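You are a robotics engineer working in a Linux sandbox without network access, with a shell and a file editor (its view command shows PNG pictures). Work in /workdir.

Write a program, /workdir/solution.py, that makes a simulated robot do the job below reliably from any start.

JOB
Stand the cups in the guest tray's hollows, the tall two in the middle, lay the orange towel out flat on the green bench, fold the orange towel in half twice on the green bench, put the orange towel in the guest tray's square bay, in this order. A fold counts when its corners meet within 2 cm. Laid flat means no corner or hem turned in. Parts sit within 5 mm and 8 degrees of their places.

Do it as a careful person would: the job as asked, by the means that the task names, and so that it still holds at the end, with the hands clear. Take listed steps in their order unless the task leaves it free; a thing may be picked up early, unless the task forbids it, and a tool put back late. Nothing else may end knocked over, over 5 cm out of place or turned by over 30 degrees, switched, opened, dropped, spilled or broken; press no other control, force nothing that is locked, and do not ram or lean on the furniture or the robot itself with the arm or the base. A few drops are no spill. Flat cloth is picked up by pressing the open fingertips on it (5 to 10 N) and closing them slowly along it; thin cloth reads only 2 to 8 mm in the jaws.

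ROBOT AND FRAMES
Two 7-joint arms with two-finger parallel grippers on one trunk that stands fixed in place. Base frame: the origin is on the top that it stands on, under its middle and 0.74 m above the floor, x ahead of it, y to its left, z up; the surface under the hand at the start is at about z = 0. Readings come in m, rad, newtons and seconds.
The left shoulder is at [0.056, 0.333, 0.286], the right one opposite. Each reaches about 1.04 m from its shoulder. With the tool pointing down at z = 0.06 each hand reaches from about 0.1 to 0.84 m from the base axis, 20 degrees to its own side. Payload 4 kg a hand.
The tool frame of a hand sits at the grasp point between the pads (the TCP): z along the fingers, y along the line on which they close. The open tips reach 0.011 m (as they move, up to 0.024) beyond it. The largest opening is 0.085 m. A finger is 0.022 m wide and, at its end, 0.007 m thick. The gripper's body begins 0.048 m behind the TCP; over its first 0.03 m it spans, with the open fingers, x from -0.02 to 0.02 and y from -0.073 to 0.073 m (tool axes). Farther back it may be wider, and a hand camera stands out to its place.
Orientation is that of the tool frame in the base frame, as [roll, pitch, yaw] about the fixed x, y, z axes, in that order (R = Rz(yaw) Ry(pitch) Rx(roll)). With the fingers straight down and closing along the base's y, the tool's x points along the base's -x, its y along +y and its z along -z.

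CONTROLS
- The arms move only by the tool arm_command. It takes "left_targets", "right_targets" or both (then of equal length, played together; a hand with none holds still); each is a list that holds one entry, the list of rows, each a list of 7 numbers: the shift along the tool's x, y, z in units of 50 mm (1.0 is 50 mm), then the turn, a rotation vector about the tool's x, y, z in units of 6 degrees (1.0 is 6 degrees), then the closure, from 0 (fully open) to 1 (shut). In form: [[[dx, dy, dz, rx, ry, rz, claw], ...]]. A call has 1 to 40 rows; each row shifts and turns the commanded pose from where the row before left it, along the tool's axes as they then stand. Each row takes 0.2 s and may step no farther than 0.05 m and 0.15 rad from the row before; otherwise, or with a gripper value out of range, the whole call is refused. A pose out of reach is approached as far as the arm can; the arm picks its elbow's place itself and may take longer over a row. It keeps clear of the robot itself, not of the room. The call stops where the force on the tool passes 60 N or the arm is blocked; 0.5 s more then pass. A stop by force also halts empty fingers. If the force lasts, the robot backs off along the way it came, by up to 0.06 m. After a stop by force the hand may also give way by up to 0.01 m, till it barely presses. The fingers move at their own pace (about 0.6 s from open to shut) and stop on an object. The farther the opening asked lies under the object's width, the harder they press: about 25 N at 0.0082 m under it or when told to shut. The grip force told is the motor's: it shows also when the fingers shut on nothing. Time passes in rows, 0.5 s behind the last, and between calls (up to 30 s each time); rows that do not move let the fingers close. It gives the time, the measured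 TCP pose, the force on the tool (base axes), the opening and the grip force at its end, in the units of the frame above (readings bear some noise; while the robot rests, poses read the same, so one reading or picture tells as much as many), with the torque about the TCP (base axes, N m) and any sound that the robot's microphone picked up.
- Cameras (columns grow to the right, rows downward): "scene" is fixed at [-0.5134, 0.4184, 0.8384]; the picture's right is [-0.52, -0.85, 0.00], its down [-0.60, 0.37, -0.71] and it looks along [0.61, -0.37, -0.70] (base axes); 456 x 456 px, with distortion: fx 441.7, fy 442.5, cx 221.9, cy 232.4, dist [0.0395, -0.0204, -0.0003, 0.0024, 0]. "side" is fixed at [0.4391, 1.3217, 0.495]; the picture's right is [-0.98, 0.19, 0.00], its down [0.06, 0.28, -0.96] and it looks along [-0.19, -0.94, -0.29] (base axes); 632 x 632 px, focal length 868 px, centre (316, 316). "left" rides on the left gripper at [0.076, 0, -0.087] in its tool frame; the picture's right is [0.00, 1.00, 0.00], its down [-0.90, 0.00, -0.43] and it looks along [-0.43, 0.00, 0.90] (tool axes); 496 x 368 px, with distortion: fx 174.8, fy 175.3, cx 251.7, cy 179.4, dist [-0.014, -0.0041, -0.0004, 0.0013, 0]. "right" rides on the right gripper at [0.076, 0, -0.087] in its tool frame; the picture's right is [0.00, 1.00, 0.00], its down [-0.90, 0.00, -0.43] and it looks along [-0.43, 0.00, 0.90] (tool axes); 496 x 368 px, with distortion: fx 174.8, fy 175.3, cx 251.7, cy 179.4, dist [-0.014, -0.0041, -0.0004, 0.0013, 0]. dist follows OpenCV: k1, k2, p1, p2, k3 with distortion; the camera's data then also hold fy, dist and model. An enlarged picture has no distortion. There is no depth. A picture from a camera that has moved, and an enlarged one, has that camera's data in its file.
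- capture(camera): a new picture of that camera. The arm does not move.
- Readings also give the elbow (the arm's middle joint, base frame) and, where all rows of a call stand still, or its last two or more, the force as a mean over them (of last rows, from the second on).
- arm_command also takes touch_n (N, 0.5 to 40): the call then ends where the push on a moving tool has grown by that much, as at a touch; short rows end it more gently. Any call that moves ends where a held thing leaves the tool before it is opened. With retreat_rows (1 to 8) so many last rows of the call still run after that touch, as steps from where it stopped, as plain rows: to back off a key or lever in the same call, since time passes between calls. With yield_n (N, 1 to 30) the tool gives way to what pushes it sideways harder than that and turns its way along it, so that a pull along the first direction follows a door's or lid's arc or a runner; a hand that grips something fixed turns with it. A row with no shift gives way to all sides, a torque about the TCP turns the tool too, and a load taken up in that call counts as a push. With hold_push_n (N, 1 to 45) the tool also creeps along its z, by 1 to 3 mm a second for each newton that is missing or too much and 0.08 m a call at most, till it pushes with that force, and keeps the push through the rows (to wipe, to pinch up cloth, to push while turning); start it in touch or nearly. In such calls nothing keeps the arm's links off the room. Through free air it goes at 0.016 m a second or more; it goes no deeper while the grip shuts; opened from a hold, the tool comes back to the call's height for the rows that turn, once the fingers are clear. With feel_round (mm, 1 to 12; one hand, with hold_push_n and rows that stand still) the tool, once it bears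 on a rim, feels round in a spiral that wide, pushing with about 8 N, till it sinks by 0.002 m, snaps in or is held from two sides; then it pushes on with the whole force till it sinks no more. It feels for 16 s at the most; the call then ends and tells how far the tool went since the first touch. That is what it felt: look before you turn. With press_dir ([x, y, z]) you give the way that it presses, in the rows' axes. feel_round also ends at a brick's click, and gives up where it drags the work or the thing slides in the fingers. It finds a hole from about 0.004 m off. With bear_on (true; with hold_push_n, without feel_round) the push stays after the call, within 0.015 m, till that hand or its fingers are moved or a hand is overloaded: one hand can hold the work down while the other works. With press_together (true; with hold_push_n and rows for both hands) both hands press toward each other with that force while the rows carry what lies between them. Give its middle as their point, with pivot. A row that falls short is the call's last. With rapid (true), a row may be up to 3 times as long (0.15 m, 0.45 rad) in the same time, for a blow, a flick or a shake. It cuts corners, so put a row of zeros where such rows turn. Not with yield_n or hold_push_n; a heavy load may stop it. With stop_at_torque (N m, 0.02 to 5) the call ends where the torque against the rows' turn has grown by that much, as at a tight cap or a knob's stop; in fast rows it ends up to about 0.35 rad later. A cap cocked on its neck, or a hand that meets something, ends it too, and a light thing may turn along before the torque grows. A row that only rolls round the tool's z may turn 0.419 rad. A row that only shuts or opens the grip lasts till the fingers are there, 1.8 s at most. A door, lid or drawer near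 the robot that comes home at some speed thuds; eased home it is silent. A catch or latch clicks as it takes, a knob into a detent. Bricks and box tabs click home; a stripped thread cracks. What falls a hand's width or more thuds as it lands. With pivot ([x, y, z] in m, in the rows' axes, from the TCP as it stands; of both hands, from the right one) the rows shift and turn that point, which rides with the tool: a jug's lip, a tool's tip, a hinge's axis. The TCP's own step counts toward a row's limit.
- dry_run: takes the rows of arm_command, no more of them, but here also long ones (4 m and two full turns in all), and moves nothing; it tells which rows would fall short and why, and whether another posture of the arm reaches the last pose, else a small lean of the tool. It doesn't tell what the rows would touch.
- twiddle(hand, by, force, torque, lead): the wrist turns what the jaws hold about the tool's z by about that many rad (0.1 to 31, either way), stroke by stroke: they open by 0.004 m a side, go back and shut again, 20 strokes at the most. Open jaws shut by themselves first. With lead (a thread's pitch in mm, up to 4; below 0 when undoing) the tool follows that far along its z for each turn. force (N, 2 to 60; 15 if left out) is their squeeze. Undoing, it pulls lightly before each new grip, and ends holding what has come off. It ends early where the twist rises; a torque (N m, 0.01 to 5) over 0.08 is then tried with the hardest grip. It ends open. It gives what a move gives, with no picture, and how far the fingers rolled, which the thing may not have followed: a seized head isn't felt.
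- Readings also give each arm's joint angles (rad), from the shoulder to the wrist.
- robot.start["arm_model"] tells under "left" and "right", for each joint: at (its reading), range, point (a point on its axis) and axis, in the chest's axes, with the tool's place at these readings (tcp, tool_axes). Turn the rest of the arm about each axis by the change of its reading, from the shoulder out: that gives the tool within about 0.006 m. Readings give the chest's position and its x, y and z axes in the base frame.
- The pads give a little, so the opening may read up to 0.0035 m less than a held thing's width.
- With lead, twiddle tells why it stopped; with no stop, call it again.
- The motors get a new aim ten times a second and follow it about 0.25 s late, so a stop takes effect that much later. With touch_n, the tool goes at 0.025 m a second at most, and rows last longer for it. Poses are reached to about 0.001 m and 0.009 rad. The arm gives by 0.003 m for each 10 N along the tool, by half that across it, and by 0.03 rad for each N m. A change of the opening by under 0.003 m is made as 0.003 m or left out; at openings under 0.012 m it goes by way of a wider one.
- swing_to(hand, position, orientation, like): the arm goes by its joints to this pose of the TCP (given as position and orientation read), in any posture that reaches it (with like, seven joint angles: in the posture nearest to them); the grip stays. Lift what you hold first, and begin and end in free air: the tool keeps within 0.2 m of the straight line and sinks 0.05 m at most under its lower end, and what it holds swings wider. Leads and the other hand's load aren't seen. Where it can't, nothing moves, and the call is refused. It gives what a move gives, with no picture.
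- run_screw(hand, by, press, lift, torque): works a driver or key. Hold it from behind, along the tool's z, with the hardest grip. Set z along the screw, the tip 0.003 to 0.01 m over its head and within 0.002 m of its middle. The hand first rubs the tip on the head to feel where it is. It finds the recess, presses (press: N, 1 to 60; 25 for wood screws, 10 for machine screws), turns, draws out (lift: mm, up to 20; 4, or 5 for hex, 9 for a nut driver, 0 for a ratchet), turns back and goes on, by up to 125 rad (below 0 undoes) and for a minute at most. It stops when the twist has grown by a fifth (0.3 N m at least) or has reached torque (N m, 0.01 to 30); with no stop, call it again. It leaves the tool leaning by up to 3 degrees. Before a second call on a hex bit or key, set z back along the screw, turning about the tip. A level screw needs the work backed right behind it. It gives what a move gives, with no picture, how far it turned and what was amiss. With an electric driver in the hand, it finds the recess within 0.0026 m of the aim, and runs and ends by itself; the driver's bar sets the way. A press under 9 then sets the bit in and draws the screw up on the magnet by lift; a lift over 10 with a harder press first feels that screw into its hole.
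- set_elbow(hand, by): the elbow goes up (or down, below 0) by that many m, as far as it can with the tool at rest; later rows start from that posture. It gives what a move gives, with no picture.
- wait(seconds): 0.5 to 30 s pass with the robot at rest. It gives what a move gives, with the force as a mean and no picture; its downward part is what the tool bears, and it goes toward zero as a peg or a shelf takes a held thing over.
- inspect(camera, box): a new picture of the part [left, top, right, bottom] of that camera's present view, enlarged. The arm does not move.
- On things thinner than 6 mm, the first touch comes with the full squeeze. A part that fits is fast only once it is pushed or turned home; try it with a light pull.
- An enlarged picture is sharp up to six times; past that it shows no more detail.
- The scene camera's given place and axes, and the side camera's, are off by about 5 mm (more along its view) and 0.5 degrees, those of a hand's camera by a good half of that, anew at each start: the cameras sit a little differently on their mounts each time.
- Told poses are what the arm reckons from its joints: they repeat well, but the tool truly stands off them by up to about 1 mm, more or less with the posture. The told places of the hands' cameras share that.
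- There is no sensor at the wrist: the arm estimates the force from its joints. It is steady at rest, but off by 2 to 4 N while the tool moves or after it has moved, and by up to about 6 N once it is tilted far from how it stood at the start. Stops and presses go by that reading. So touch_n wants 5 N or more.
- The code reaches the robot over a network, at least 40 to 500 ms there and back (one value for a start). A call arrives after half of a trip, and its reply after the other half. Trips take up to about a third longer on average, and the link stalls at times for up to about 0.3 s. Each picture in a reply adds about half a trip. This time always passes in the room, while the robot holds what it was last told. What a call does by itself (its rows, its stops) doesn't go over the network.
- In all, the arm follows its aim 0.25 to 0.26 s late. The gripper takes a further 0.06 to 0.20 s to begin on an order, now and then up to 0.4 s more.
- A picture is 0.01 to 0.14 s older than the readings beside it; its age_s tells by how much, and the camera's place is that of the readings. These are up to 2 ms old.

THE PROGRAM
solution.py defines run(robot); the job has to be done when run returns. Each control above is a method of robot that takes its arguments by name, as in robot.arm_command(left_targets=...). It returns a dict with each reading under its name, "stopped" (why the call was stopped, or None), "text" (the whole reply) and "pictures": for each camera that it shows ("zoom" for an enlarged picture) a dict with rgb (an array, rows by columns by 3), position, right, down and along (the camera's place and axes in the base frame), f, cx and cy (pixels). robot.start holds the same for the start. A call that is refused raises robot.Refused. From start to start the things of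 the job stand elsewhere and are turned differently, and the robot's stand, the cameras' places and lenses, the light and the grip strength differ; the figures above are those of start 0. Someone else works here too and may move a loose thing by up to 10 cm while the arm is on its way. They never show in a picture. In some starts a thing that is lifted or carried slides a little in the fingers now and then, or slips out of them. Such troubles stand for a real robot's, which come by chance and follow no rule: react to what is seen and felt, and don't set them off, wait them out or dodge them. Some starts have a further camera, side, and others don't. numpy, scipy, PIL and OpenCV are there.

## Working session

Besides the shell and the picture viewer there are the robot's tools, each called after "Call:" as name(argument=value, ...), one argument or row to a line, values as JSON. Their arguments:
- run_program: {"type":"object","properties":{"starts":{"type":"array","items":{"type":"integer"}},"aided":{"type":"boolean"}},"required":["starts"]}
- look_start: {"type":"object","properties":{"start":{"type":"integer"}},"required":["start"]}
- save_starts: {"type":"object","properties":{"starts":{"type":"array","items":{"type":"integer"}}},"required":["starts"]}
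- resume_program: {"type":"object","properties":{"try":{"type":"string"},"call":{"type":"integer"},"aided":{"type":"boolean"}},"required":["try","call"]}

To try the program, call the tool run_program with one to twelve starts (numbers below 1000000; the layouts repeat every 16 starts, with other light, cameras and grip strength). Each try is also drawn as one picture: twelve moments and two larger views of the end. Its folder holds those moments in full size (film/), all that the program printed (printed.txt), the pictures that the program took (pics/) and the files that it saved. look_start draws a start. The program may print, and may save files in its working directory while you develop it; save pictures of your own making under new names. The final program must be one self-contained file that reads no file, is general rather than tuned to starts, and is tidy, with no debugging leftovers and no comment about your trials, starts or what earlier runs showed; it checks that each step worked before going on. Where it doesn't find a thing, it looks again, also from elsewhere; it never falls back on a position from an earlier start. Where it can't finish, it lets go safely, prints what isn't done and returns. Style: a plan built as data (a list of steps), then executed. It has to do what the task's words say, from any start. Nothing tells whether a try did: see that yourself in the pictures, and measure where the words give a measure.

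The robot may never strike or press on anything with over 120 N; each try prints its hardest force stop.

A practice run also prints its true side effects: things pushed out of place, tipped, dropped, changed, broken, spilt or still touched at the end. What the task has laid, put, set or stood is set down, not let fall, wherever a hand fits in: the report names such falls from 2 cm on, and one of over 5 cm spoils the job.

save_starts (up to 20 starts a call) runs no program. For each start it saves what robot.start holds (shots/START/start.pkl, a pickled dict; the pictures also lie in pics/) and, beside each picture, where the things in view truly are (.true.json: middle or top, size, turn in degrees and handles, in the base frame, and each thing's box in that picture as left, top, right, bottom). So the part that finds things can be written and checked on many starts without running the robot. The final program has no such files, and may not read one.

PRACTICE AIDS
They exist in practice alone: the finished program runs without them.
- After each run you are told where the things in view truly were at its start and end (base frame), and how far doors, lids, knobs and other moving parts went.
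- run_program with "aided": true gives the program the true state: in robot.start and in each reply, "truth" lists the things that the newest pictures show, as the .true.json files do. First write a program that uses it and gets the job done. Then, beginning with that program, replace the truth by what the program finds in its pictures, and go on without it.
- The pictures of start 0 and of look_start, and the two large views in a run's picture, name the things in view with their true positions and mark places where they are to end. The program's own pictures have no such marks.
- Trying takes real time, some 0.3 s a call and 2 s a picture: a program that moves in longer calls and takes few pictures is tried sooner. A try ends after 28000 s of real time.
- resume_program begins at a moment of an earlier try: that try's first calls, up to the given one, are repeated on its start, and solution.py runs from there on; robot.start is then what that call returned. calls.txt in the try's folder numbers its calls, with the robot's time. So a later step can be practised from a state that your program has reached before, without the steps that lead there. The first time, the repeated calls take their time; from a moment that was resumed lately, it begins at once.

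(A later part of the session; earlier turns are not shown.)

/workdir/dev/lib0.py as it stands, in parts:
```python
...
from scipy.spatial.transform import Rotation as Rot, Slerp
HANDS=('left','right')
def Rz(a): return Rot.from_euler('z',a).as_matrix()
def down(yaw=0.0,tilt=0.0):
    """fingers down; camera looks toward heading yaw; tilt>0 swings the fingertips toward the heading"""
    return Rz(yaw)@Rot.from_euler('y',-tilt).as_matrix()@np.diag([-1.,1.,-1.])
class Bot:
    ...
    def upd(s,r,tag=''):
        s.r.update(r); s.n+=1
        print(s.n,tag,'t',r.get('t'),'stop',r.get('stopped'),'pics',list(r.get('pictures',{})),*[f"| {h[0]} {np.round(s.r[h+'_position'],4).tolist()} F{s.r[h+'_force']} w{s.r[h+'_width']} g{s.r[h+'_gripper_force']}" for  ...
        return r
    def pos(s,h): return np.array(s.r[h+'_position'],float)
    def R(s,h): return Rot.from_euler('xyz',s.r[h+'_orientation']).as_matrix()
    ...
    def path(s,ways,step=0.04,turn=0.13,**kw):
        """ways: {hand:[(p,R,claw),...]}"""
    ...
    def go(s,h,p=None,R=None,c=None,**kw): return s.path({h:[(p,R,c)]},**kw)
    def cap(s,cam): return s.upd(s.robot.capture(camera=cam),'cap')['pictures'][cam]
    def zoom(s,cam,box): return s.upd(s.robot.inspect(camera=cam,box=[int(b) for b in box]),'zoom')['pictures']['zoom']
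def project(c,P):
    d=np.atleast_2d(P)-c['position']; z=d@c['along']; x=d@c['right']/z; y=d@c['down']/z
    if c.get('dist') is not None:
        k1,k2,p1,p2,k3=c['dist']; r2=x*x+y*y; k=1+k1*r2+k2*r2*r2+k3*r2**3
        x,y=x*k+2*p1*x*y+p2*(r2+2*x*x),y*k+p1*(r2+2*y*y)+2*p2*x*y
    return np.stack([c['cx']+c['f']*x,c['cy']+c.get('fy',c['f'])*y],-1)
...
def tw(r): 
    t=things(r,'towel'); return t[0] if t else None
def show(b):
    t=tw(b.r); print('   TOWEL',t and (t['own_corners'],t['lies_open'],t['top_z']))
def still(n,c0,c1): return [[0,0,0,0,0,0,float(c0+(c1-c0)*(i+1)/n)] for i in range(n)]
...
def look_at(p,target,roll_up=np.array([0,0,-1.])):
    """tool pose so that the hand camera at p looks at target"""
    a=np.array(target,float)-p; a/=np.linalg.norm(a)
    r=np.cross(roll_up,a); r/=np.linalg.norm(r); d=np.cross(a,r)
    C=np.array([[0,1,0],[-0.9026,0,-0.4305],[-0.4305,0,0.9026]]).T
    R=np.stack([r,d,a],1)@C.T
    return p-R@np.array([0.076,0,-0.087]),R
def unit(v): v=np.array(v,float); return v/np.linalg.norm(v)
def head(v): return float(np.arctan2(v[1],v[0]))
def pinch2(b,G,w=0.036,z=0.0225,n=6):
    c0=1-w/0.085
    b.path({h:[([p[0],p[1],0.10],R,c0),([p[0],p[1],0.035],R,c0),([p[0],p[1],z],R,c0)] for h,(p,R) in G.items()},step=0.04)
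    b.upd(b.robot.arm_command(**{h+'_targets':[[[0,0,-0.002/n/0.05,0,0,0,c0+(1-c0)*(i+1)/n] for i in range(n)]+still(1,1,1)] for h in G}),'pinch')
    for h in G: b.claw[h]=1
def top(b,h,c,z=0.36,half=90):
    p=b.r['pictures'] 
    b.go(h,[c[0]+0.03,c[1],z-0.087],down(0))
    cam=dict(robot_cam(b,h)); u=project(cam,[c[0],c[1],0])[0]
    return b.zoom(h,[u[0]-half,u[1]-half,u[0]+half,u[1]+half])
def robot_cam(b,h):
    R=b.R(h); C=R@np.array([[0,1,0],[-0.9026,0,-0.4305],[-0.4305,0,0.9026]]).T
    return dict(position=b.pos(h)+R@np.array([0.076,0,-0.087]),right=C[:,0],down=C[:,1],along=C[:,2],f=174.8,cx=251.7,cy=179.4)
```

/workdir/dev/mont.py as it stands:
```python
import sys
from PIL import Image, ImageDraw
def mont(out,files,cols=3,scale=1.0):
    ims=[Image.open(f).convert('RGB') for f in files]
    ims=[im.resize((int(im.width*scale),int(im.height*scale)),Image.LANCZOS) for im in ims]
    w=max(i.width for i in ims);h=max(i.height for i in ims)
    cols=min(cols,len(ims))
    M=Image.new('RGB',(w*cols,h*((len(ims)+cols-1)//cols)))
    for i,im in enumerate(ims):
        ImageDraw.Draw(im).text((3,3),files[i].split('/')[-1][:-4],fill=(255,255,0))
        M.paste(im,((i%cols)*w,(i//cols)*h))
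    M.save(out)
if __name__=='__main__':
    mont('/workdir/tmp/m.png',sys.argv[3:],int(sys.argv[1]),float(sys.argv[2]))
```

```bash
cd /workdir; for s in 0 2 3; do grep -v TOWEL runs/004_start$s/printed.txt | head -7 | cut -c1-200; done;  python3 dev/mont.py 4 0.8 runs/004_start2/pics/0[0-9][1-9]*.png runs/004_start2/pics/0[12]0*.png
```

```text
1 path t 1.3 stop None pics [] | l [0.4352, 0.3256, 0.2513] F[0.1, -0.1, -0.2] w0.085 g0.1 | r [0.4376, -0.1953, 0.2124] F[-0.8, -0.4, 0.5] w0.085 g0.0 real 50.9
2 zoom t None stop None pics ['zoom'] | l [0.4352, 0.3256, 0.2513] F[0.1, -0.1, -0.2] w0.085 g0.1 | r [0.4376, -0.1953, 0.2124] F[-0.8, -0.4, 0.5] w0.085 g0.0 real 52.2
3 path t 5.0 stop None pics [] | l [0.5132, 0.0132, 0.2008] F[-1.7, 0.2, 0.3] w0.085 g0.1 | r [0.3447, -0.2388, 0.1509] F[0.3, 1.9, 2.7] w0.085 g0.1 real 57.0
4 path t 6.3 stop None pics [] | l [0.5125, -0.0138, 0.1868] F[-1.1, 0.1, 0.1] w0.0772 g0.1 | r [0.3441, -0.2378, 0.142] F[-0.2, -0.7, 1.2] w0.0772 g0.0 real 59.2
5 pinch t 9.4 stop None pics [] | l [0.5123, -0.014, 0.1872] F[-1.2, 0.4, -0.7] w0.0 g17.6 | r [0.3439, -0.238, 0.1444] F[-1.4, -0.4, -0.8] w0.0 g20.6 real 63.7
6 path t 10.5 stop None pics [] | l [0.5109, -0.035, 0.1828] F[-0.9, 1.6, 0.0] w0.0 g18.5 | r [0.344, -0.238, 0.1454] F[-0.4, 0.9, -0.1] w0.0 g20.5 real 65.4
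7 path t 12.3 stop None pics [] | l [0.4916, -0.0763, 0.258] F[0.0, -0.2, -0.3] w0.0 g17.7 | r [0.4352, -0.2658, 0.2616] F[-0.5, -0.3, -1.3] w0.0 g20.1 real 68.6
1 path t 1.1 stop None pics [] | l [0.4582, 0.3753, 0.3028] F[-0.3, 0.1, 0.0] w0.0853 g0.1 | r [0.4145, -0.1564, 0.2133] F[-1.5, 1.3, 2.0] w0.0853 g0.0 real 50.7
2 zoom t None stop None pics ['zoom'] | l [0.4582, 0.3753, 0.3028] F[-0.3, 0.1, 0.0] w0.0853 g0.1 | r [0.4145, -0.1564, 0.2133] F[-1.5, 1.3, 2.0] w0.0853 g0.0 real 51.9
3 path t 4.2 stop None pics [] | l [0.454, 0.0946, 0.2004] F[-0.7, -0.1, 0.6] w0.0853 g0.0 | r [0.3609, -0.2764, 0.1497] F[0.5, 0.1, 1.6] w0.0853 g0.0 real 55.8
4 path t 6.8 stop None pics [] | l [0.4557, -0.1063, 0.0252] F[-0.2, 0.6, 4.0] w0.0364 g0.1 | r [0.3598, -0.2763, 0.023] F[0.8, 0.7, 2.9] w0.0364 g0.0 real 60.6
5 pinch t 10.3 stop None pics [] | l [0.4559, -0.1063, 0.0264] F[-0.9, 0.3, 3.8] w0.002 g44.5 | r [0.3597, -0.276, 0.0244] F[-0.1, 1.9, 0.9] w0.0015 g45.1 real 77.6
6 path t 12.1 stop None pics [] | l [0.4534, -0.105, 0.1488] F[0.4, -0.4, 0.0] w0.002 g45.1 | r [0.3612, -0.2757, 0.1502] F[-0.7, 0.8, 1.1] w0.0015 g44.7 real 86.1
7 path t 14.0 stop None pics [] | l [0.4789, -0.0704, 0.3197] F[-0.4, -0.2, 0.5] w0.002 g44.9 | r [0.4803, -0.241, 0.32] F[-1.6, 0.7, 0.4] w0.0015 g44.5 real 94.9
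1 path t 1.8 stop None pics [] | l [0.5611, 0.4194, 0.2586] F[0.2, 0.0, -0.2] w0.0852 g0.1 | r [0.4573, -0.2576, 0.2131] F[-0.2, 0.7, 0.0] w0.0852 g0.1 real 52.4
2 zoom t None stop None pics ['zoom'] | l [0.5611, 0.4194, 0.2586] F[0.2, 0.0, -0.2] w0.0852 g0.1 | r [0.4573, -0.2576, 0.2131] F[-0.2, 0.7, 0.0] w0.0852 g0.1 real 53.4
3 path t 5.4 stop None pics [] | l [0.5189, -0.0271, 0.2] F[1.1, 0.1, 0.8] w0.0852 g0.0 | r [0.3573, -0.3176, 0.1499] F[0.6, 1.0, 1.0] w0.0852 g0.1 real 57.8
4 path t 8.1 stop None pics [] | l [0.5193, -0.2271, 0.0246] F[2.1, 0.4, 5.8] w0.0368 g0.5 | r [0.356, -0.3183, 0.025] F[-1.4, -0.5, 7.8] w0.0368 g0.2 real 63.9
5 pinch t 16.3 stop None pics [] | l [0.5194, -0.2271, 0.0263] F[2.7, -0.9, 4.1] w0.0044 g4.0 | r [0.356, -0.3186, 0.0265] F[-1.9, -1.0, 6.9] w0.0016 g43.5 real 98.9
6 path t 18.8 stop None pics [] | l [0.5174, -0.2248, 0.1366] F[2.5, 2.0, 0.4] w0.0024 g43.9 | r [0.3563, -0.3186, 0.1484] F[-0.6, 0.1, -1.8] w0.0016 g43.8 real 109.8
7 path t 22.9 stop None pics [] | l [0.4814, -0.1738, 0.3089] F[2.1, 0.2, 1.7] w0.0024 g43.5 | r [0.4803, -0.3414, 0.3203] F[-1.9, -0.4, -0.3] w0.0016 g43.7 real 126.7
```

View /workdir/tmp/m.png

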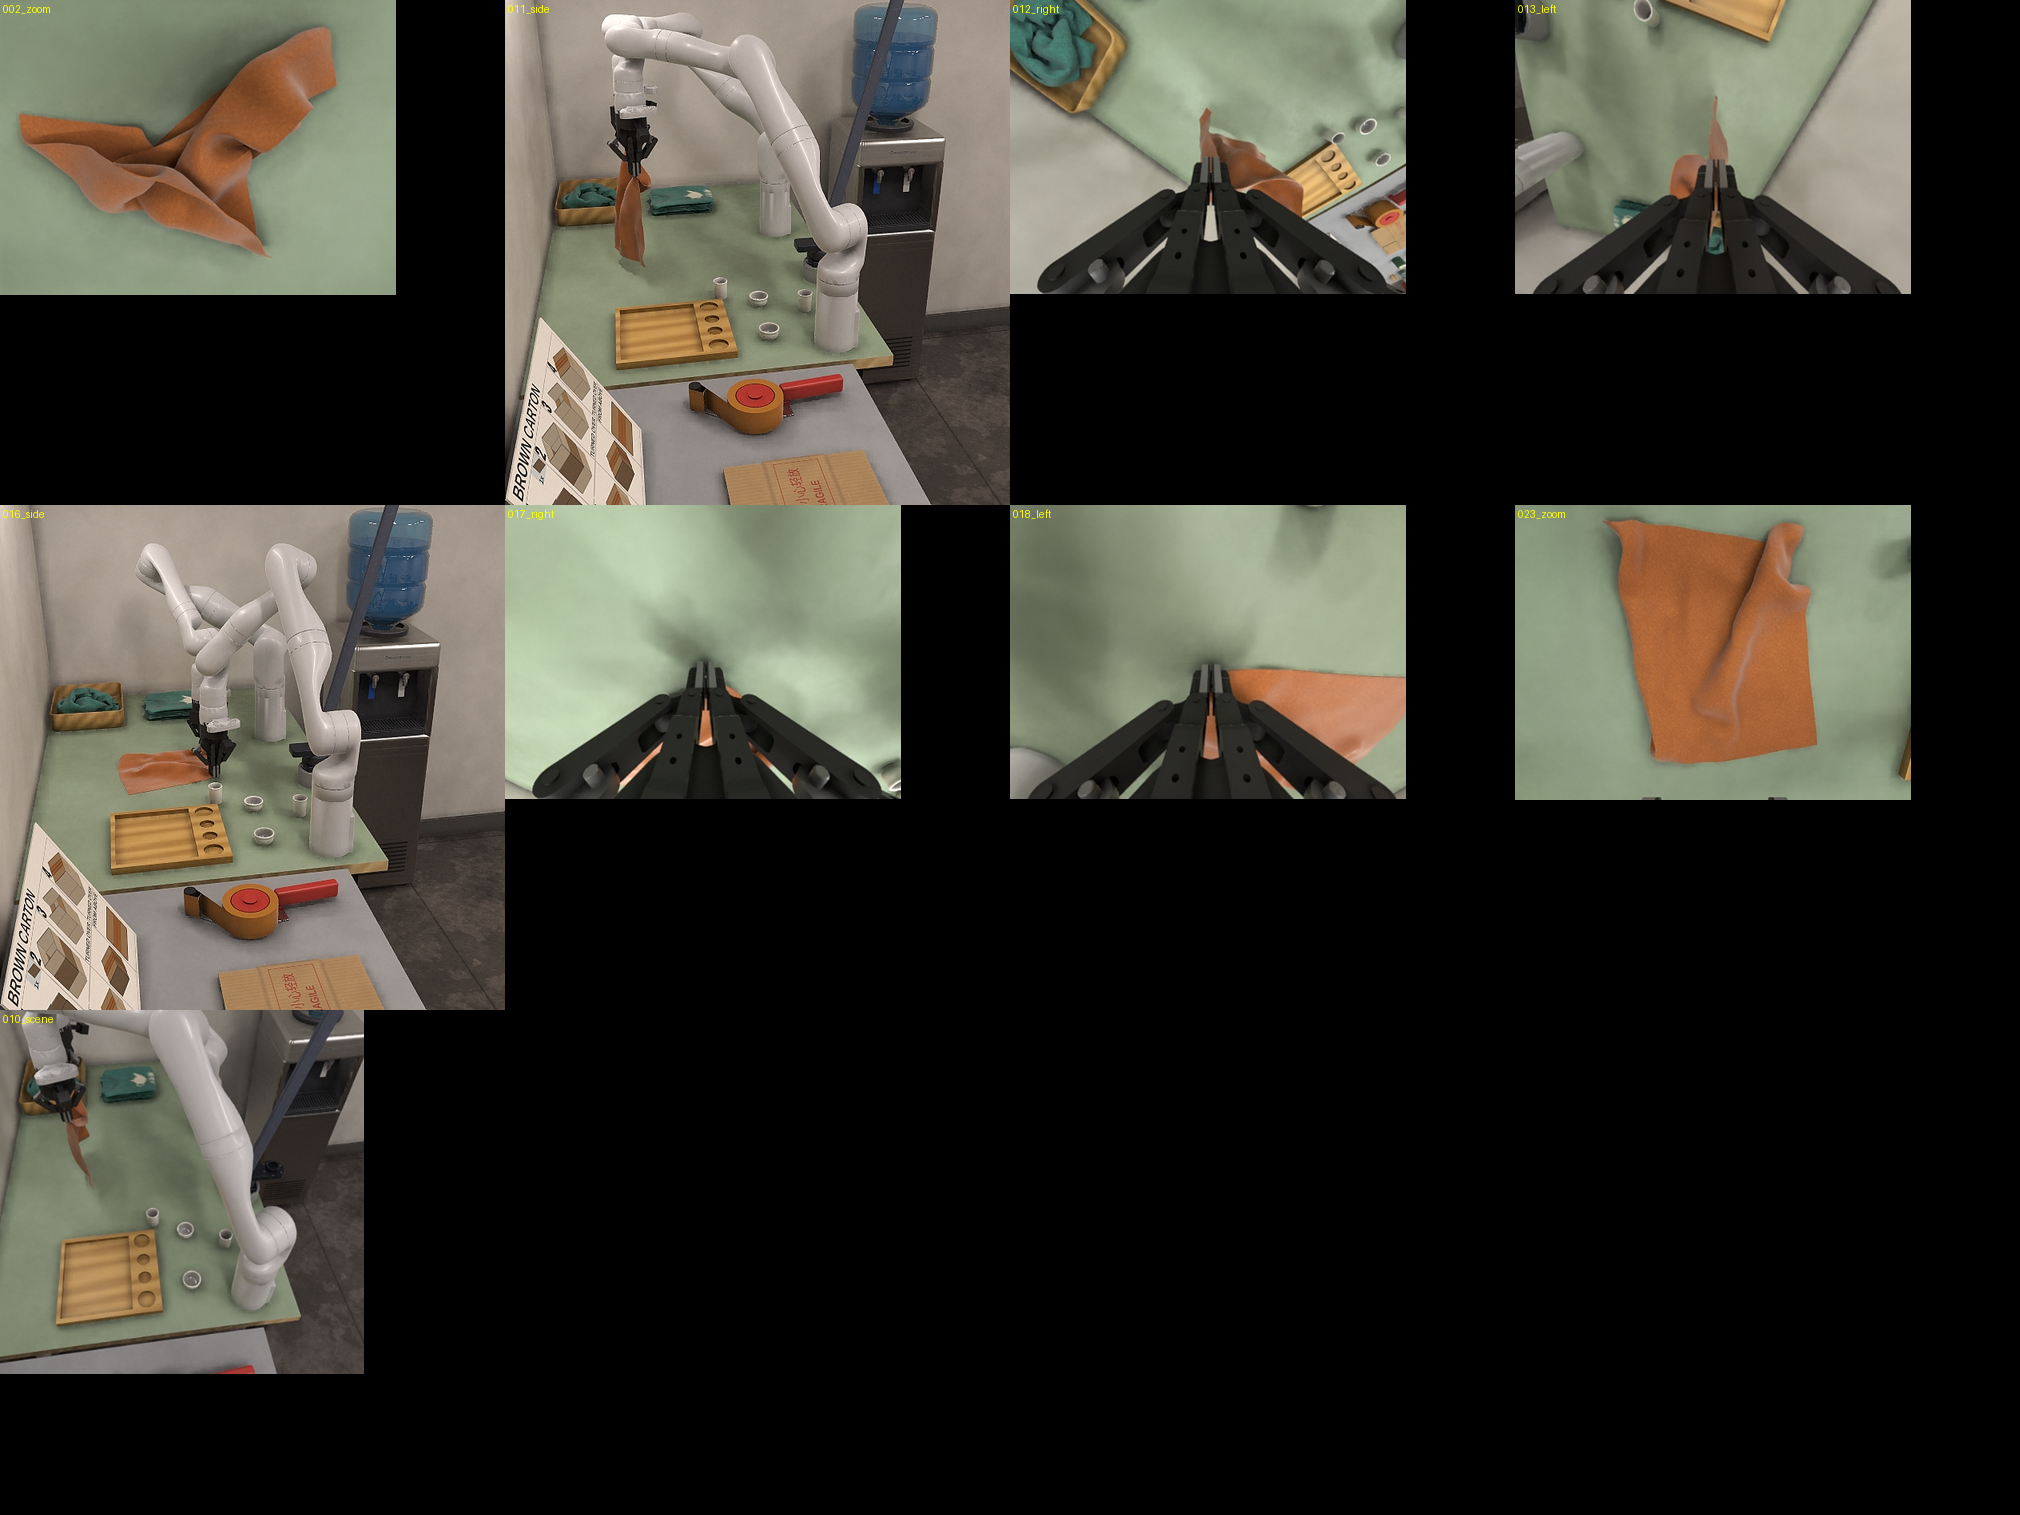

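```bash
cd /workdir; python3 - <<'E'
s=open('dev/lib0.py').read()
a=s.index("        print(s.n,tag"); b=s.index("        return r\n    def pos")
s=s[:a]+'''        ex={k:v for k,v in r.items() if not k.startswith(('left_','right_','chest','left joints','right joints')) and k not in('text','t','pictures','truth','stopped')}
        if r.get('t') is not None: log(s.n,tag,'t',r.get('t'),*[f"| {h[0]} {np.round(s.r[h+'_position'],4).tolist()} F{s.r[h+'_force']} w{s.r[h+'_width']} g{s.r[h+'_gripper_force']}" for h in HANDS],str(r['stopped'] or '')[:70],str(ex or '')[:330])
'''+s[b:]
s=s.replace("HANDS=('left','right')","HANDS=('left','right')\ndef log(*a):\n    with open('log.txt','a') as f: print(*a,file=f)")
s=s.replace("print('   TOWEL'","log('   TOWEL'")
open('dev/lib0.py','w').write(s)
E
cat > dev/e4.py <<'E'
def run(robot):
    b=Bot(robot)
    t=tw(robot.start); C=np.array(t['own_corners']); m=np.array(t['centre'])
    top(b,'right',m,0.3,70)
    g2=C[2]+0.014*unit((m-C[2])*[1,1,0]); g3=C[3]+0.014*unit((m-C[3])*[1,1,0])
    a2=head(m-g2); a3=head(m-g3)%(2*np.pi)-np.pi
    log(a2,a3)
    b.path({'right':[([g2[0],g2[1],0.15],down(a2))],'left':[([g3[0],g3[1]+0.2,0.2],down(a3))]})
    pinch2(b,{'right':(g2,down(a2))}); show(b)
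    b.go('right',[m[0]-0.05,m[1]-0.13,0.06],down(0.3),step=0.02); show(b)
    t=tw(b.r); C=np.array(t['own_corners']); m=np.array(t['centre'])
    g3=C[3]+0.014*unit((m-C[3])*[1,1,0]); a3=head(m-g3)%(2*np.pi)-np.pi; log(a3)
    b.go('left',[g3[0],g3[1],0.15],down(a3)); b.cap('left')
    pinch2(b,{'left':(g3,down(a3))}); show(b)
    y=-0.15; L=0.09
    b.path({h:[(b.pos(h)+[0,0,0.1],)] for h in HANDS})
    b.path({'right':[([0.48,y-L,0.32],down(0))],'left':[([0.48,y+L,0.32],down(0))]}); show(b)
    for L in (0.1,0.105,0.11,0.115,0.12,0.125):
        r=b.path({'right':[([0.48,y-L,0.32],)],'left':[([0.48,y+L,0.32],)]}); show(b)
        if b.r['right_force'][1]-b.r['left_force'][1]>7: break
    L-=0.003
    b.cap('scene'); b.cap('right'); b.cap('left')
    b.path({'right':[([0.55,y-L,0.29],),([0.50,y-L,0.22],),([0.27,y-L,0.028],)],'left':[([0.55,y+L,0.29],),([0.5,y+L,0.22],),([0.27,y+L,0.028],)]},step=0.025); show(b)
    b.path({h:[(None,None,0.6),(b.pos(h)+[0,0,0.1],None,0.6)] for h in HANDS}); show(b)
    b.go('left',[0.4,0.25,0.25],down(0),0)
    top(b,'right',tw(b.r)['centre'],0.4,85); show(b)
E
cat dev/lib0.py dev/e4.py > solution.py
```

```text
(no output)
```

Call:
run_program(
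  starts=[0,1,2,3,4,5],
  aided=true,
)

```text
start 0: the program ran to its end; ended at 47 s after 26 calls; force stops 0; side effects: none; picture: runs/005_start0/film.png
truly, at the start (base frame, m): low tasting cup middle [0.213, 0.237, 0.014], turned -147.0 degrees; tall aroma cup middle [0.025, 0.18, 0.025], turned -79.0 degrees; tall aroma cup middle [0.1, 0.132, 0.025], turned 3.0 degrees; low tasting cup middle [0.183, 0.085, 0.014], turned -44.0 degrees; orange towel middle [0.408, -0.195, 0.019], its own corners [[0.423, -0.109, 0.002], [0.378, -0.175, 0.001], [0.329, -0.248, 0.001], [0.531, -0.185, 0.01]], 24% lying open; green bench top [0.345, -0.195, 0.0], turned -90.0 degrees; guest tray's square bay top [0.452, 0.23, 0.006], turned -90.0 degrees; guest tray middle [0.42, 0.23, 0.009], turned -90.0 degrees; red tape gun middle [0.254, 0.552, 0.029], turned 5.0 degrees
truly, at the end (base frame, m): low tasting cup middle [0.213, 0.237, 0.014], turned -147.0 degrees; tall aroma cup middle [0.025, 0.18, 0.025], turned -79.0 degrees; tall aroma cup middle [0.1, 0.132, 0.025], turned 3.0 degrees; low tasting cup middle [0.183, 0.085, 0.014], turned -44.0 degrees; orange towel middle [0.383, -0.03, 0.014], its own corners [[0.479, -0.004, 0.024], [0.449, -0.109, 0.003], [0.425, 0.039, 0.005], [0.214, -0.023, 0.007]], 32% lying open; green bench top [0.345, -0.195, 0.0], turned -90.0 degrees; guest tray's square bay top [0.452, 0.23, 0.006], turned -90.0 degrees; guest tray middle [0.42, 0.23, 0.009], turned -90.0 degrees; red tape gun middle [0.254, 0.552, 0.029], turned 5.0 degrees

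start 1: the program ran to its end; ended at 53 s after 26 calls; force stops 0; side effects: none; picture: runs/005_start1/film.png
truly, at the start (base frame, m): low tasting cup middle [0.133, 0.248, 0.014], turned -149.0 degrees; tall aroma cup middle [0.181, -0.034, 0.025], turned 55.0 degrees; tall aroma cup middle [0.242, 0.065, 0.025], turned -85.0 degrees; low tasting cup middle [0.092, 0.129, 0.014], turned 173.0 degrees; orange towel middle [0.336, -0.192, 0.019], its own corners [[0.345, -0.106, 0.002], [0.309, -0.172, 0.001], [0.254, -0.239, 0.002], [0.456, -0.179, 0.016]], 23% lying open; green bench top [0.345, -0.195, 0.0], turned -90.0 degrees; guest tray's square bay top [0.452, 0.23, 0.006], turned -90.0 degrees; guest tray middle [0.42, 0.23, 0.009], turned -90.0 degrees; red tape gun middle [0.254, 0.552, 0.029], turned 5.0 degrees
truly, at the end (base frame, m): low tasting cup middle [0.133, 0.248, 0.014], turned -149.0 degrees; tall aroma cup middle [0.181, -0.034, 0.025], turned 55.0 degrees; tall aroma cup middle [0.242, 0.065, 0.025], turned -85.0 degrees; low tasting cup middle [0.092, 0.129, 0.014], turned 173.0 degrees; orange towel middle [0.371, -0.032, 0.014], its own corners [[0.435, 0.003, 0.003], [0.378, -0.049, 0.001], [0.426, 0.0, 0.026], [0.233, -0.01, 0.027]], 33% lying open; green bench top [0.345, -0.195, 0.0], turned -90.0 degrees; guest tray's square bay top [0.452, 0.23, 0.006], turned -90.0 degrees; guest tray middle [0.42, 0.23, 0.009], turned -90.0 degrees; red tape gun middle [0.254, 0.552, 0.029], turned 5.0 degrees

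start 2: the program ran to its end; ended at 34 s after 26 calls; force stops 0; side effects: none; picture: runs/005_start2/film.png
truly, at the start (base frame, m): low tasting cup middle [0.198, 0.125, 0.014], turned -149.0 degrees; tall aroma cup middle [0.091, 0.174, 0.025], turned 32.0 degrees; tall aroma cup middle [0.287, 0.072, 0.025], turned 93.0 degrees; low tasting cup middle [0.204, 0.282, 0.014], turned 76.0 degrees; orange towel middle [0.385, -0.156, 0.018], its own corners [[0.338, -0.055, 0.001], [0.353, -0.145, 0.001], [0.357, -0.294, 0.002], [0.469, -0.095, 0.021]], 23% lying open; green bench top [0.345, -0.195, 0.0], turned -90.0 degrees; guest tray's square bay top [0.452, 0.23, 0.006], turned -90.0 degrees; guest tray middle [0.42, 0.23, 0.009], turned -90.0 degrees; red tape gun middle [0.254, 0.552, 0.029], turned 5.0 degrees
truly, at the end (base frame, m): low tasting cup middle [0.198, 0.125, 0.014], turned -149.0 degrees; tall aroma cup middle [0.091, 0.174, 0.025], turned 32.0 degrees; tall aroma cup middle [0.287, 0.072, 0.025], turned 93.0 degrees; low tasting cup middle [0.204, 0.282, 0.014], turned 76.0 degrees; orange towel middle [0.382, -0.158, 0.017], its own corners [[0.338, -0.055, 0.001], [0.353, -0.145, 0.001], [0.34, -0.288, 0.001], [0.457, -0.097, 0.019]], 23% lying open; green bench top [0.345, -0.195, 0.0], turned -90.0 degrees; guest tray's square bay top [0.452, 0.23, 0.006], turned -90.0 degrees; guest tray middle [0.42, 0.23, 0.009], turned -90.0 degrees; red tape gun middle [0.254, 0.552, 0.029], turned 5.0 degrees

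start 3: the program ran to its end; ended at 36 s after 26 calls; force stops 0; side effects: none; picture: runs/005_start3/film.png
truly, at the start (base frame, m): low tasting cup middle [0.157, 0.306, 0.014], turned 104.0 degrees; tall aroma cup middle [0.23, 0.166, 0.025], turned 24.0 degrees; tall aroma cup middle [0.235, 0.059, 0.025], turned -28.0 degrees; low tasting cup middle [0.072, 0.091, 0.014], turned -93.0 degrees; orange towel middle [0.428, -0.257, 0.017], its own corners [[0.43, -0.169, 0.003], [0.402, -0.239, 0.001], [0.343, -0.33, 0.004], [0.536, -0.221, 0.013]], 25% lying open; green bench top [0.345, -0.195, 0.0], turned -90.0 degrees; guest tray's square bay top [0.452, 0.23, 0.006], turned -90.0 degrees; guest tray middle [0.42, 0.23, 0.009], turned -90.0 degrees; red tape gun middle [0.253, 0.552, 0.029], turned 5.0 degrees; leaflet middle [0.603, 0.775, 0.133], turned -90.0 degrees
truly, at the end (base frame, m): low tasting cup middle [0.157, 0.306, 0.014], turned 104.0 degrees; tall aroma cup middle [0.23, 0.166, 0.025], turned 24.0 degrees; tall aroma cup middle [0.235, 0.059, 0.025], turned -28.0 degrees; low tasting cup middle [0.072, 0.091, 0.014], turned -93.0 degrees; orange towel middle [0.424, -0.256, 0.016], its own corners [[0.43, -0.169, 0.003], [0.402, -0.238, 0.001], [0.333, -0.332, 0.006], [0.534, -0.229, 0.012]], 25% lying open; green bench top [0.345, -0.195, 0.0], turned -90.0 degrees; guest tray's square bay top [0.452, 0.23, 0.006], turned -90.0 degrees; guest tray middle [0.42, 0.23, 0.009], turned -90.0 degrees; red tape gun middle [0.253, 0.552, 0.029], turned 5.0 degrees

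start 4: the program ran to its end; ended at 41 s after 26 calls; force stops 0; side effects: none; picture: runs/005_start4/film.png
truly, at the start (base frame, m): low tasting cup middle [0.155, 0.342, 0.014], turned 88.0 degrees; tall aroma cup middle [0.181, 0.006, 0.025], turned 109.0 degrees; tall aroma cup middle [0.198, 0.269, 0.025], turned -162.0 degrees; low tasting cup middle [0.084, 0.056, 0.014], turned 172.0 degrees; orange towel middle [0.407, -0.25, 0.018], its own corners [[0.402, -0.143, 0.001], [0.374, -0.229, 0.001], [0.336, -0.345, 0.019], [0.503, -0.209, 0.019]], 24% lying open; green bench top [0.345, -0.195, 0.0], turned -90.0 degrees; guest tray's square bay top [0.452, 0.23, 0.006], turned -90.0 degrees; guest tray middle [0.42, 0.23, 0.009], turned -90.0 degrees; red tape gun middle [0.253, 0.552, 0.029], turned 5.0 degrees
truly, at the end (base frame, m): low tasting cup middle [0.155, 0.342, 0.014], turned 88.0 degrees; tall aroma cup middle [0.181, 0.006, 0.025], turned 109.0 degrees; tall aroma cup middle [0.198, 0.269, 0.025], turned -162.0 degrees; low tasting cup middle [0.084, 0.056, 0.014], turned 172.0 degrees; orange towel middle [0.379, -0.133, 0.002], its own corners [[0.505, 0.018, 0.001], [0.518, -0.253, 0.015], [0.255, -0.277, 0.009], [0.234, -0.013, 0.015]], 98% lying open; green bench top [0.345, -0.195, 0.0], turned -90.0 degrees; guest tray's square bay top [0.452, 0.23, 0.006], turned -90.0 degrees; guest tray middle [0.42, 0.23, 0.009], turned -90.0 degrees; red tape gun middle [0.253, 0.552, 0.029], turned 5.0 degrees

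start 5: the program ran to its end; ended at 46 s after 26 calls; force stops 0; side effects: none; picture: runs/005_start5/film.png
truly, at the start (base frame, m): low tasting cup middle [0.167, 0.231, 0.014], turned -67.0 degrees; tall aroma cup middle [0.241, 0.295, 0.025], turned -156.0 degrees; tall aroma cup middle [0.087, 0.063, 0.025], turned 104.0 degrees; low tasting cup middle [0.18, 0.015, 0.014], turned -177.0 degrees; orange towel middle [0.436, -0.2, 0.017], its own corners [[0.408, -0.12, 0.002], [0.406, -0.193, 0.001], [0.377, -0.263, 0.002], [0.547, -0.145, 0.017]], 24% lying open; green bench top [0.345, -0.195, 0.0], turned -90.0 degrees; guest tray's square bay top [0.452, 0.23, 0.006], turned -90.0 degrees; guest tray middle [0.42, 0.23, 0.009], turned -90.0 degrees; red tape gun middle [0.253, 0.552, 0.029], turned 5.0 degrees
truly, at the end (base frame, m): low tasting cup middle [0.167, 0.231, 0.014], turned -67.0 degrees; tall aroma cup middle [0.241, 0.295, 0.025], turned -156.0 degrees; tall aroma cup middle [0.087, 0.063, 0.025], turned 104.0 degrees; low tasting cup middle [0.18, 0.015, 0.014], turned -177.0 degrees; orange towel middle [0.385, -0.015, 0.01], its own corners [[0.46, 0.032, 0.003], [0.37, -0.04, 0.001], [0.464, -0.023, 0.015], [0.225, -0.033, 0.032]], 33% lying open; green bench top [0.345, -0.195, 0.0], turned -90.0 degrees; guest tray's square bay top [0.452, 0.23, 0.006], turned -90.0 degrees; guest tray middle [0.42, 0.23, 0.009], turned -90.0 degrees; red tape gun middle [0.253, 0.552, 0.029], turned 5.0 degrees
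```

```bash
cd /workdir; ls runs/005_start0; cat runs/005_start0/log.txt;  python3 dev/mont.py 4 0.8 runs/005_start*/pics/*zoom.png
```

```text
calls.txt
film
film.png
log.txt
pics
printed.txt
solution.py
1 path t 1.3 | l [0.4352, 0.3256, 0.2514] F[-0.1, 0.0, -0.1] w0.085 g0.1 | r [0.4376, -0.1949, 0.213] F[-1.0, -0.3, 0.4] w0.085 g0.0  
0.5909180471823429 0.08112239210090078
3 path t 4.7 | l [0.5168, 0.0131, 0.1994] F[0.0, -0.2, -0.6] w0.085 g0.1 | r [0.3416, -0.241, 0.15] F[-2.2, -0.2, -1.3] w0.085 g0.1  
4 path t 6.5 | l [0.5173, 0.0139, 0.2006] F[-0.6, -0.6, -0.6] w0.085 g0.1 | r [0.3397, -0.2391, 0.0242] F[-1.1, -0.1, 6.0] w0.0367 g0.9  
5 pinch t 9.8 | l [0.5173, 0.0138, 0.2005] F[-0.6, -0.5, -0.5] w0.085 g0.0 | r [0.34, -0.2398, 0.0254] F[0.7, -0.8, 4.6] w0.0 g17.1  
   TOWEL ([[0.422, -0.115, 0.002], [0.378, -0.173, 0.001], [0.325, -0.239, 0.001], [0.53, -0.195, 0.01]], 0.23, 0.056)
6 path t 11.7 | l [0.5173, 0.0138, 0.2005] F[-0.7, -0.6, -0.5] w0.085 g0.0 | r [0.3577, -0.325, 0.0585] F[-1.9, -1.0, 0.2] w0.0 g16.9  
   TOWEL ([[0.422, -0.115, 0.002], [0.378, -0.173, 0.001], [0.317, -0.246, 0.002], [0.53, -0.195, 0.01]], 0.24, 0.054)
0.0
7 path t 14.3 | l [0.5157, -0.1951, 0.1488] F[-0.3, 0.4, -1.1] w0.085 g0.1 | r [0.3578, -0.3247, 0.0586] F[-1.7, -0.9, -0.2] w0.0 g16.5  
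9 path t 16.8 | l [0.5163, -0.1952, 0.024] F[-1.2, -0.2, 3.1] w0.0367 g0.5 | r [0.3578, -0.3247, 0.0587] F[-1.8, -1.1, -0.1] w0.0 g17.3  
10 pinch t 20.3 | l [0.5168, -0.1949, 0.0245] F[0.0, -0.4, -0.5] w0.0023 g25.1 | r [0.3578, -0.3247, 0.0586] F[-1.7, -1.0, -0.1] w0.0 g17.2  
   TOWEL ([[0.422, -0.115, 0.002], [0.378, -0.173, 0.001], [0.319, -0.247, 0.003], [0.523, -0.195, 0.014]], 0.24, 0.053)
11 path t 22.0 | l [0.5164, -0.1956, 0.1246] F[0.2, -0.8, -1.0] w0.0023 g24.7 | r [0.3582, -0.3241, 0.1583] F[-1.8, -0.7, 1.3] w0.0 g16.3  
12 path t 24.2 | l [0.4795, -0.0595, 0.3202] F[-0.4, -1.2, -1.3] w0.0023 g24.7 | r [0.4814, -0.2409, 0.3198] F[0.7, -2.2, -1.0] w0.0 g16.9  
   TOWEL ([[0.497, -0.052, 0.066], [0.454, -0.134, 0.001], [0.471, 0.029, 0.102], [0.485, -0.06, 0.31]], 0.16, 0.317)
13 path t 25.3 | l [0.4806, -0.0505, 0.3197] F[-1.1, -0.5, -0.2] w0.0023 g24.6 | r [0.4799, -0.2497, 0.32] F[-0.6, -0.6, 0.8] w0.0 g16.9  
   TOWEL ([[0.513, -0.056, 0.069], [0.454, -0.13, 0.002], [0.476, -0.009, 0.09], [0.487, -0.051, 0.309]], 0.16, 0.317)
14 path t 26.4 | l [0.4797, -0.0443, 0.3204] F[-0.4, -0.9, -0.4] w0.0023 g25.0 | r [0.4802, -0.2547, 0.3197] F[-1.0, -1.1, 1.4] w0.0 g17.2  
   TOWEL ([[0.485, -0.05, 0.068], [0.459, -0.127, 0.002], [0.474, 0.004, 0.092], [0.486, -0.045, 0.31]], 0.16, 0.318)
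15 path t 27.5 | l [0.4798, -0.0406, 0.3199] F[-0.4, -0.7, -0.6] w0.0023 g25.1 | r [0.4797, -0.2604, 0.3207] F[-0.4, -0.9, 0.7] w0.0 g17.2  
   TOWEL ([[0.497, -0.047, 0.068], [0.459, -0.127, 0.002], [0.478, 0.005, 0.091], [0.486, -0.041, 0.31]], 0.17, 0.317)
16 path t 28.6 | l [0.4803, -0.035, 0.3203] F[-0.4, -1.1, -1.1] w0.0023 g24.5 | r [0.4797, -0.2651, 0.3196] F[-1.9, 0.1, 0.0] w0.0 g17.1  
   TOWEL ([[0.504, -0.041, 0.069], [0.459, -0.127, 0.002], [0.479, 0.009, 0.091], [0.486, -0.035, 0.31]], 0.17, 0.318)
17 path t 29.6 | l [0.48, -0.0302, 0.3192] F[0.7, -0.3, -0.7] w0.0023 g24.4 | r [0.4804, -0.2701, 0.3194] F[-0.8, -1.9, -0.4] w0.0 g16.8  
   TOWEL ([[0.507, -0.037, 0.068], [0.46, -0.125, 0.002], [0.479, 0.013, 0.09], [0.486, -0.03, 0.309]], 0.17, 0.317)
18 path t 30.7 | l [0.4796, -0.0249, 0.3207] F[0.0, -1.6, -1.3] w0.0023 g24.7 | r [0.4798, -0.2745, 0.3209] F[-1.8, 0.7, 0.8] w0.0 g16.6  
   TOWEL ([[0.501, -0.031, 0.069], [0.465, -0.115, 0.002], [0.479, 0.022, 0.093], [0.486, -0.025, 0.31]], 0.17, 0.318)
22 path t 37.8 | l [0.2701, -0.0278, 0.0308] F[2.7, -0.6, 6.2] w0.0023 g24.9 | r [0.2792, -0.2721, 0.0345] F[-0.6, -1.6, 1.5] w0.0 g17.0  {'right hand out of reach, approached as far as the arm can': 'row 20 (row 20: joint 4 at its end (1 is at the shoulder); short by 0.011 m and 0.0 rad)'}
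   TOWEL ([[0.484, -0.008, 0.023], [0.449, -0.109, 0.003], [0.428, 0.039, 0.006], [0.276, -0.028, 0.021]], 0.29, 0.054)
23 path t 40.8 | l [0.27, -0.0269, 0.1285] F[0.2, -0.8, -1.6] w0.0343 g0.0 | r [0.2783, -0.272, 0.1344] F[0.4, -0.1, -0.3] w0.0339 g0.1  
   TOWEL ([[0.479, -0.004, 0.024], [0.449, -0.109, 0.003], [0.425, 0.039, 0.005], [0.214, -0.023, 0.007]], 0.32, 0.052)
24 path t 43.6 | l [0.3996, 0.2494, 0.2495] F[-0.3, -0.3, -0.3] w0.085 g0.1 | r [0.2784, -0.2717, 0.1341] F[0.7, 0.0, 0.3] w0.0339 g0.1  
25 path t 46.3 | l [0.3999, 0.2489, 0.2496] F[-0.3, -0.4, -0.3] w0.085 g0.0 | r [0.4136, -0.0307, 0.3134] F[-0.6, -0.8, -1.5] w0.0339 g0.1  
   TOWEL ([[0.479, -0.004, 0.024], [0.449, -0.109, 0.003], [0.425, 0.039, 0.005], [0.214, -0.023, 0.007]], 0.32, 0.052)
```

View /workdir/tmp/m.png

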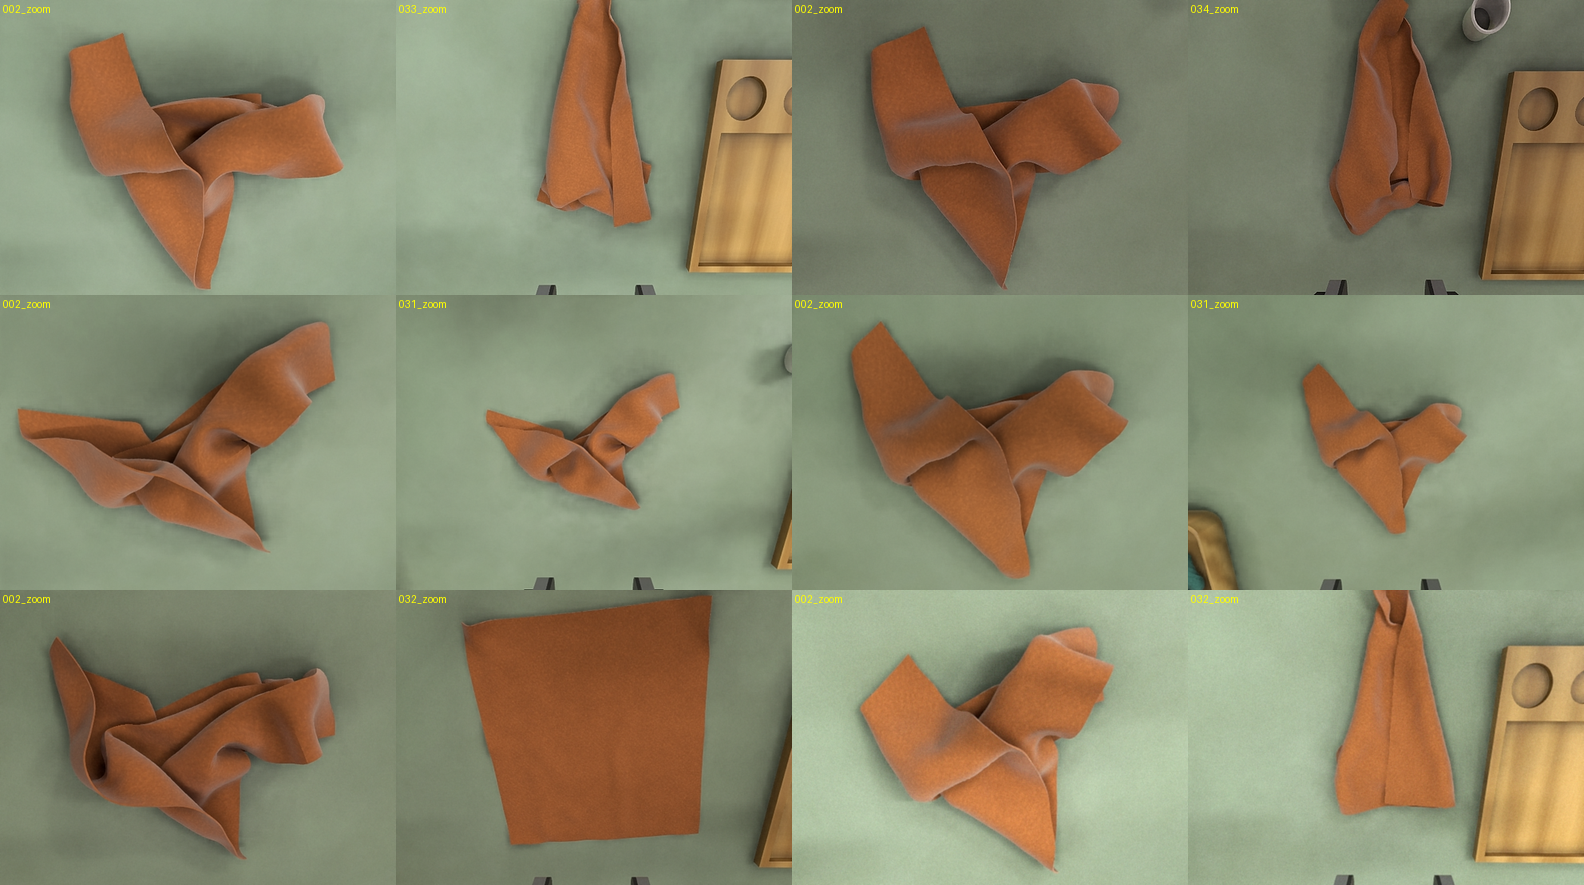

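```bash
cd /workdir; tail -22 runs/005_start4/log.txt | cut -c1-230; cat > dev/e5.py <<'E'
def run(robot):
    b=Bot(robot)
    b.upd(robot.wait(seconds=0.5))
    V=[(1,'perp',0.028,0,0.03),(1,'edge',0.026,0.014,0.03),(1,'perp',0.02,0,0.024),(1,'edge',0.02,0.012,0.022),(1,'diag',0.032,0,0.03),(1,'edge',0.01,0.014,0.044),(1,'edge',0.018,0.014,0.044),(1,'perp',0.02,0,0.05)]
    for k,(i,kind,u,v,w) in enumerate(V):
        b.go('right',b.pos('right')+[0,0,0.002]); b.cap('right')
        C=np.array(tw(b.r)['own_corners']); C[:,2]=0
        A=C[i]; e1=unit(C[0]-A); e2=unit(C[2]-A); d=unit(e1+e2)
        if kind=='perp': g=A+u*d; a=head(d)-np.pi
        if kind=='diag': g=A+u*d; a=head(d)-np.pi/2
        if kind=='edge': g=A+u*e1+v*e2; a=head(e2)-np.pi
        a=(a+np.pi)%(2*np.pi)-np.pi
        log('VARIANT',kind,u,v,w,a)
        if k==0:
            p,R=look_at(g+[-0.10,0.17,0.15],g+[0,0,0.02]); b.go('left',p,R)
        pinch2(b,{'right':(g,down(a))},w=w,z=0.0215,n=4); show(b)
        b.go('right',[g[0]+0.01*d[0],g[1]+0.01*d[1],0.06],step=0.02); show(b)
        c=robot_cam(b,'left'); q=project(c,g+[0,0,0.025])[0]; b.zoom('left',[q[0]-45,q[1]-35,q[0]+45,q[1]+35])
        b.path({'right':[([g[0],g[1],0.027],),(None,None,1-w/0.085),([g[0],g[1],0.08],)]},step=0.02); show(b)
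        b.zoom('left',[q[0]-45,q[1]-35,q[0]+45,q[1]+35])
E
cat dev/lib0.py dev/e5.py > solution.py
```

```text
11 path t 20.9 | l [0.4856, -0.2267, 0.1254] F[0.9, 0.6, 0.9] w0.0016 g39.8 | r [0.3554, -0.3804, 0.1585] F[-0.7, -2.1, 1.7] w0.0016 g32.6  
12 path t 23.2 | l [0.4791, -0.0609, 0.32] F[-0.8, 0.1, -0.9] w0.0016 g39.8 | r [0.4803, -0.2406, 0.3194] F[0.7, -2.4, 0.7] w0.0016 g32.6  
   TOWEL ([[0.502, -0.013, 0.052], [0.462, -0.26, 0.039], [0.476, -0.241, 0.301], [0.473, -0.061, 0.32]], 0.17, 0.32)
13 path t 24.0 | l [0.4805, -0.0494, 0.3193] F[0.5, -2.8, 1.0] w0.0016 g40.2 | r [0.4802, -0.2505, 0.3203] F[-0.1, -0.6, 2.0] w0.0016 g32.7  
   TOWEL ([[0.512, -0.001, 0.051], [0.471, -0.259, 0.04], [0.476, -0.251, 0.303], [0.474, -0.049, 0.319]], 0.17, 0.319)
14 path t 24.7 | l [0.4798, -0.0453, 0.3202] F[-1.1, -0.8, -1.3] w0.0016 g39.5 | r [0.4797, -0.2548, 0.3192] F[0.5, -1.2, 3.0] w0.0016 g32.9  
   TOWEL ([[0.516, 0.001, 0.052], [0.475, -0.256, 0.039], [0.475, -0.255, 0.301], [0.473, -0.045, 0.32]], 0.17, 0.32)
15 path t 25.5 | l [0.4801, -0.0403, 0.3212] F[-0.5, -0.9, -0.3] w0.0016 g39.4 | r [0.4805, -0.26, 0.3208] F[-0.5, 0.9, 2.2] w0.0016 g32.5  
   TOWEL ([[0.511, 0.0, 0.051], [0.473, -0.258, 0.041], [0.476, -0.26, 0.303], [0.473, -0.04, 0.321]], 0.14, 0.321)
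16 path t 26.3 | l [0.4796, -0.0347, 0.3189] F[-0.6, -0.7, -0.1] w0.0016 g39.8 | r [0.4798, -0.2657, 0.3199] F[1.1, 0.7, 2.4] w0.0016 g32.6  
   TOWEL ([[0.508, 0.001, 0.048], [0.472, -0.259, 0.04], [0.476, -0.265, 0.302], [0.473, -0.034, 0.318]], 0.11, 0.318)
17 path t 27.1 | l [0.4802, -0.0302, 0.3206] F[-1.0, -1.2, -0.7] w0.0016 g39.8 | r [0.4796, -0.2689, 0.3193] F[1.5, 1.2, 2.3] w0.0016 g33.1  
   TOWEL ([[0.511, 0.002, 0.049], [0.478, -0.256, 0.041], [0.475, -0.269, 0.302], [0.474, -0.03, 0.32]], 0.09, 0.32)
18 path t 27.9 | l [0.48, -0.0266, 0.3194] F[1.8, -4.1, -1.5] w0.0016 g39.8 | r [0.4799, -0.2738, 0.3211] F[1.6, 4.4, 2.0] w0.0016 g32.8  
   TOWEL ([[0.501, 0.0, 0.047], [0.477, -0.259, 0.043], [0.476, -0.274, 0.303], [0.473, -0.026, 0.319]], 0.09, 0.319)
22 path t 33.1 | l [0.2702, -0.0269, 0.0306] F[2.4, -3.5, -0.5] w0.0016 g39.7 | r [0.2813, -0.2746, 0.0347] F[-0.9, 2.2, 0.8] w0.0016 g32.9  {'right hand out of reach, approached as far as the arm can': 'row 20 (row 20: joint 4 at
   TOWEL ([[0.505, 0.017, 0.001], [0.518, -0.254, 0.015], [0.277, -0.275, 0.017], [0.264, -0.027, 0.03]], 0.93, 0.03)
23 path t 35.9 | l [0.2697, -0.0247, 0.13] F[0.3, -0.4, -1.2] w0.0336 g0.0 | r [0.2819, -0.2752, 0.1354] F[0.0, -1.9, -0.1] w0.0343 g0.1  
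   TOWEL ([[0.505, 0.018, 0.001], [0.518, -0.253, 0.015], [0.255, -0.277, 0.009], [0.234, -0.013, 0.014]], 0.98, 0.017)
24 path t 38.4 | l [0.3999, 0.2498, 0.25] F[-0.3, -1.5, 0.3] w0.0852 g0.0 | r [0.2818, -0.2751, 0.1351] F[-0.2, -2.3, -0.1] w0.0343 g0.1  
25 path t 40.4 | l [0.3999, 0.2495, 0.2499] F[-0.3, -1.4, 0.5] w0.0852 g0.1 | r [0.4096, -0.1334, 0.3125] F[-0.8, -2.3, 1.9] w0.0343 g0.1  
   TOWEL ([[0.505, 0.018, 0.001], [0.518, -0.253, 0.015], [0.255, -0.277, 0.009], [0.234, -0.013, 0.015]], 0.98, 0.017)
```

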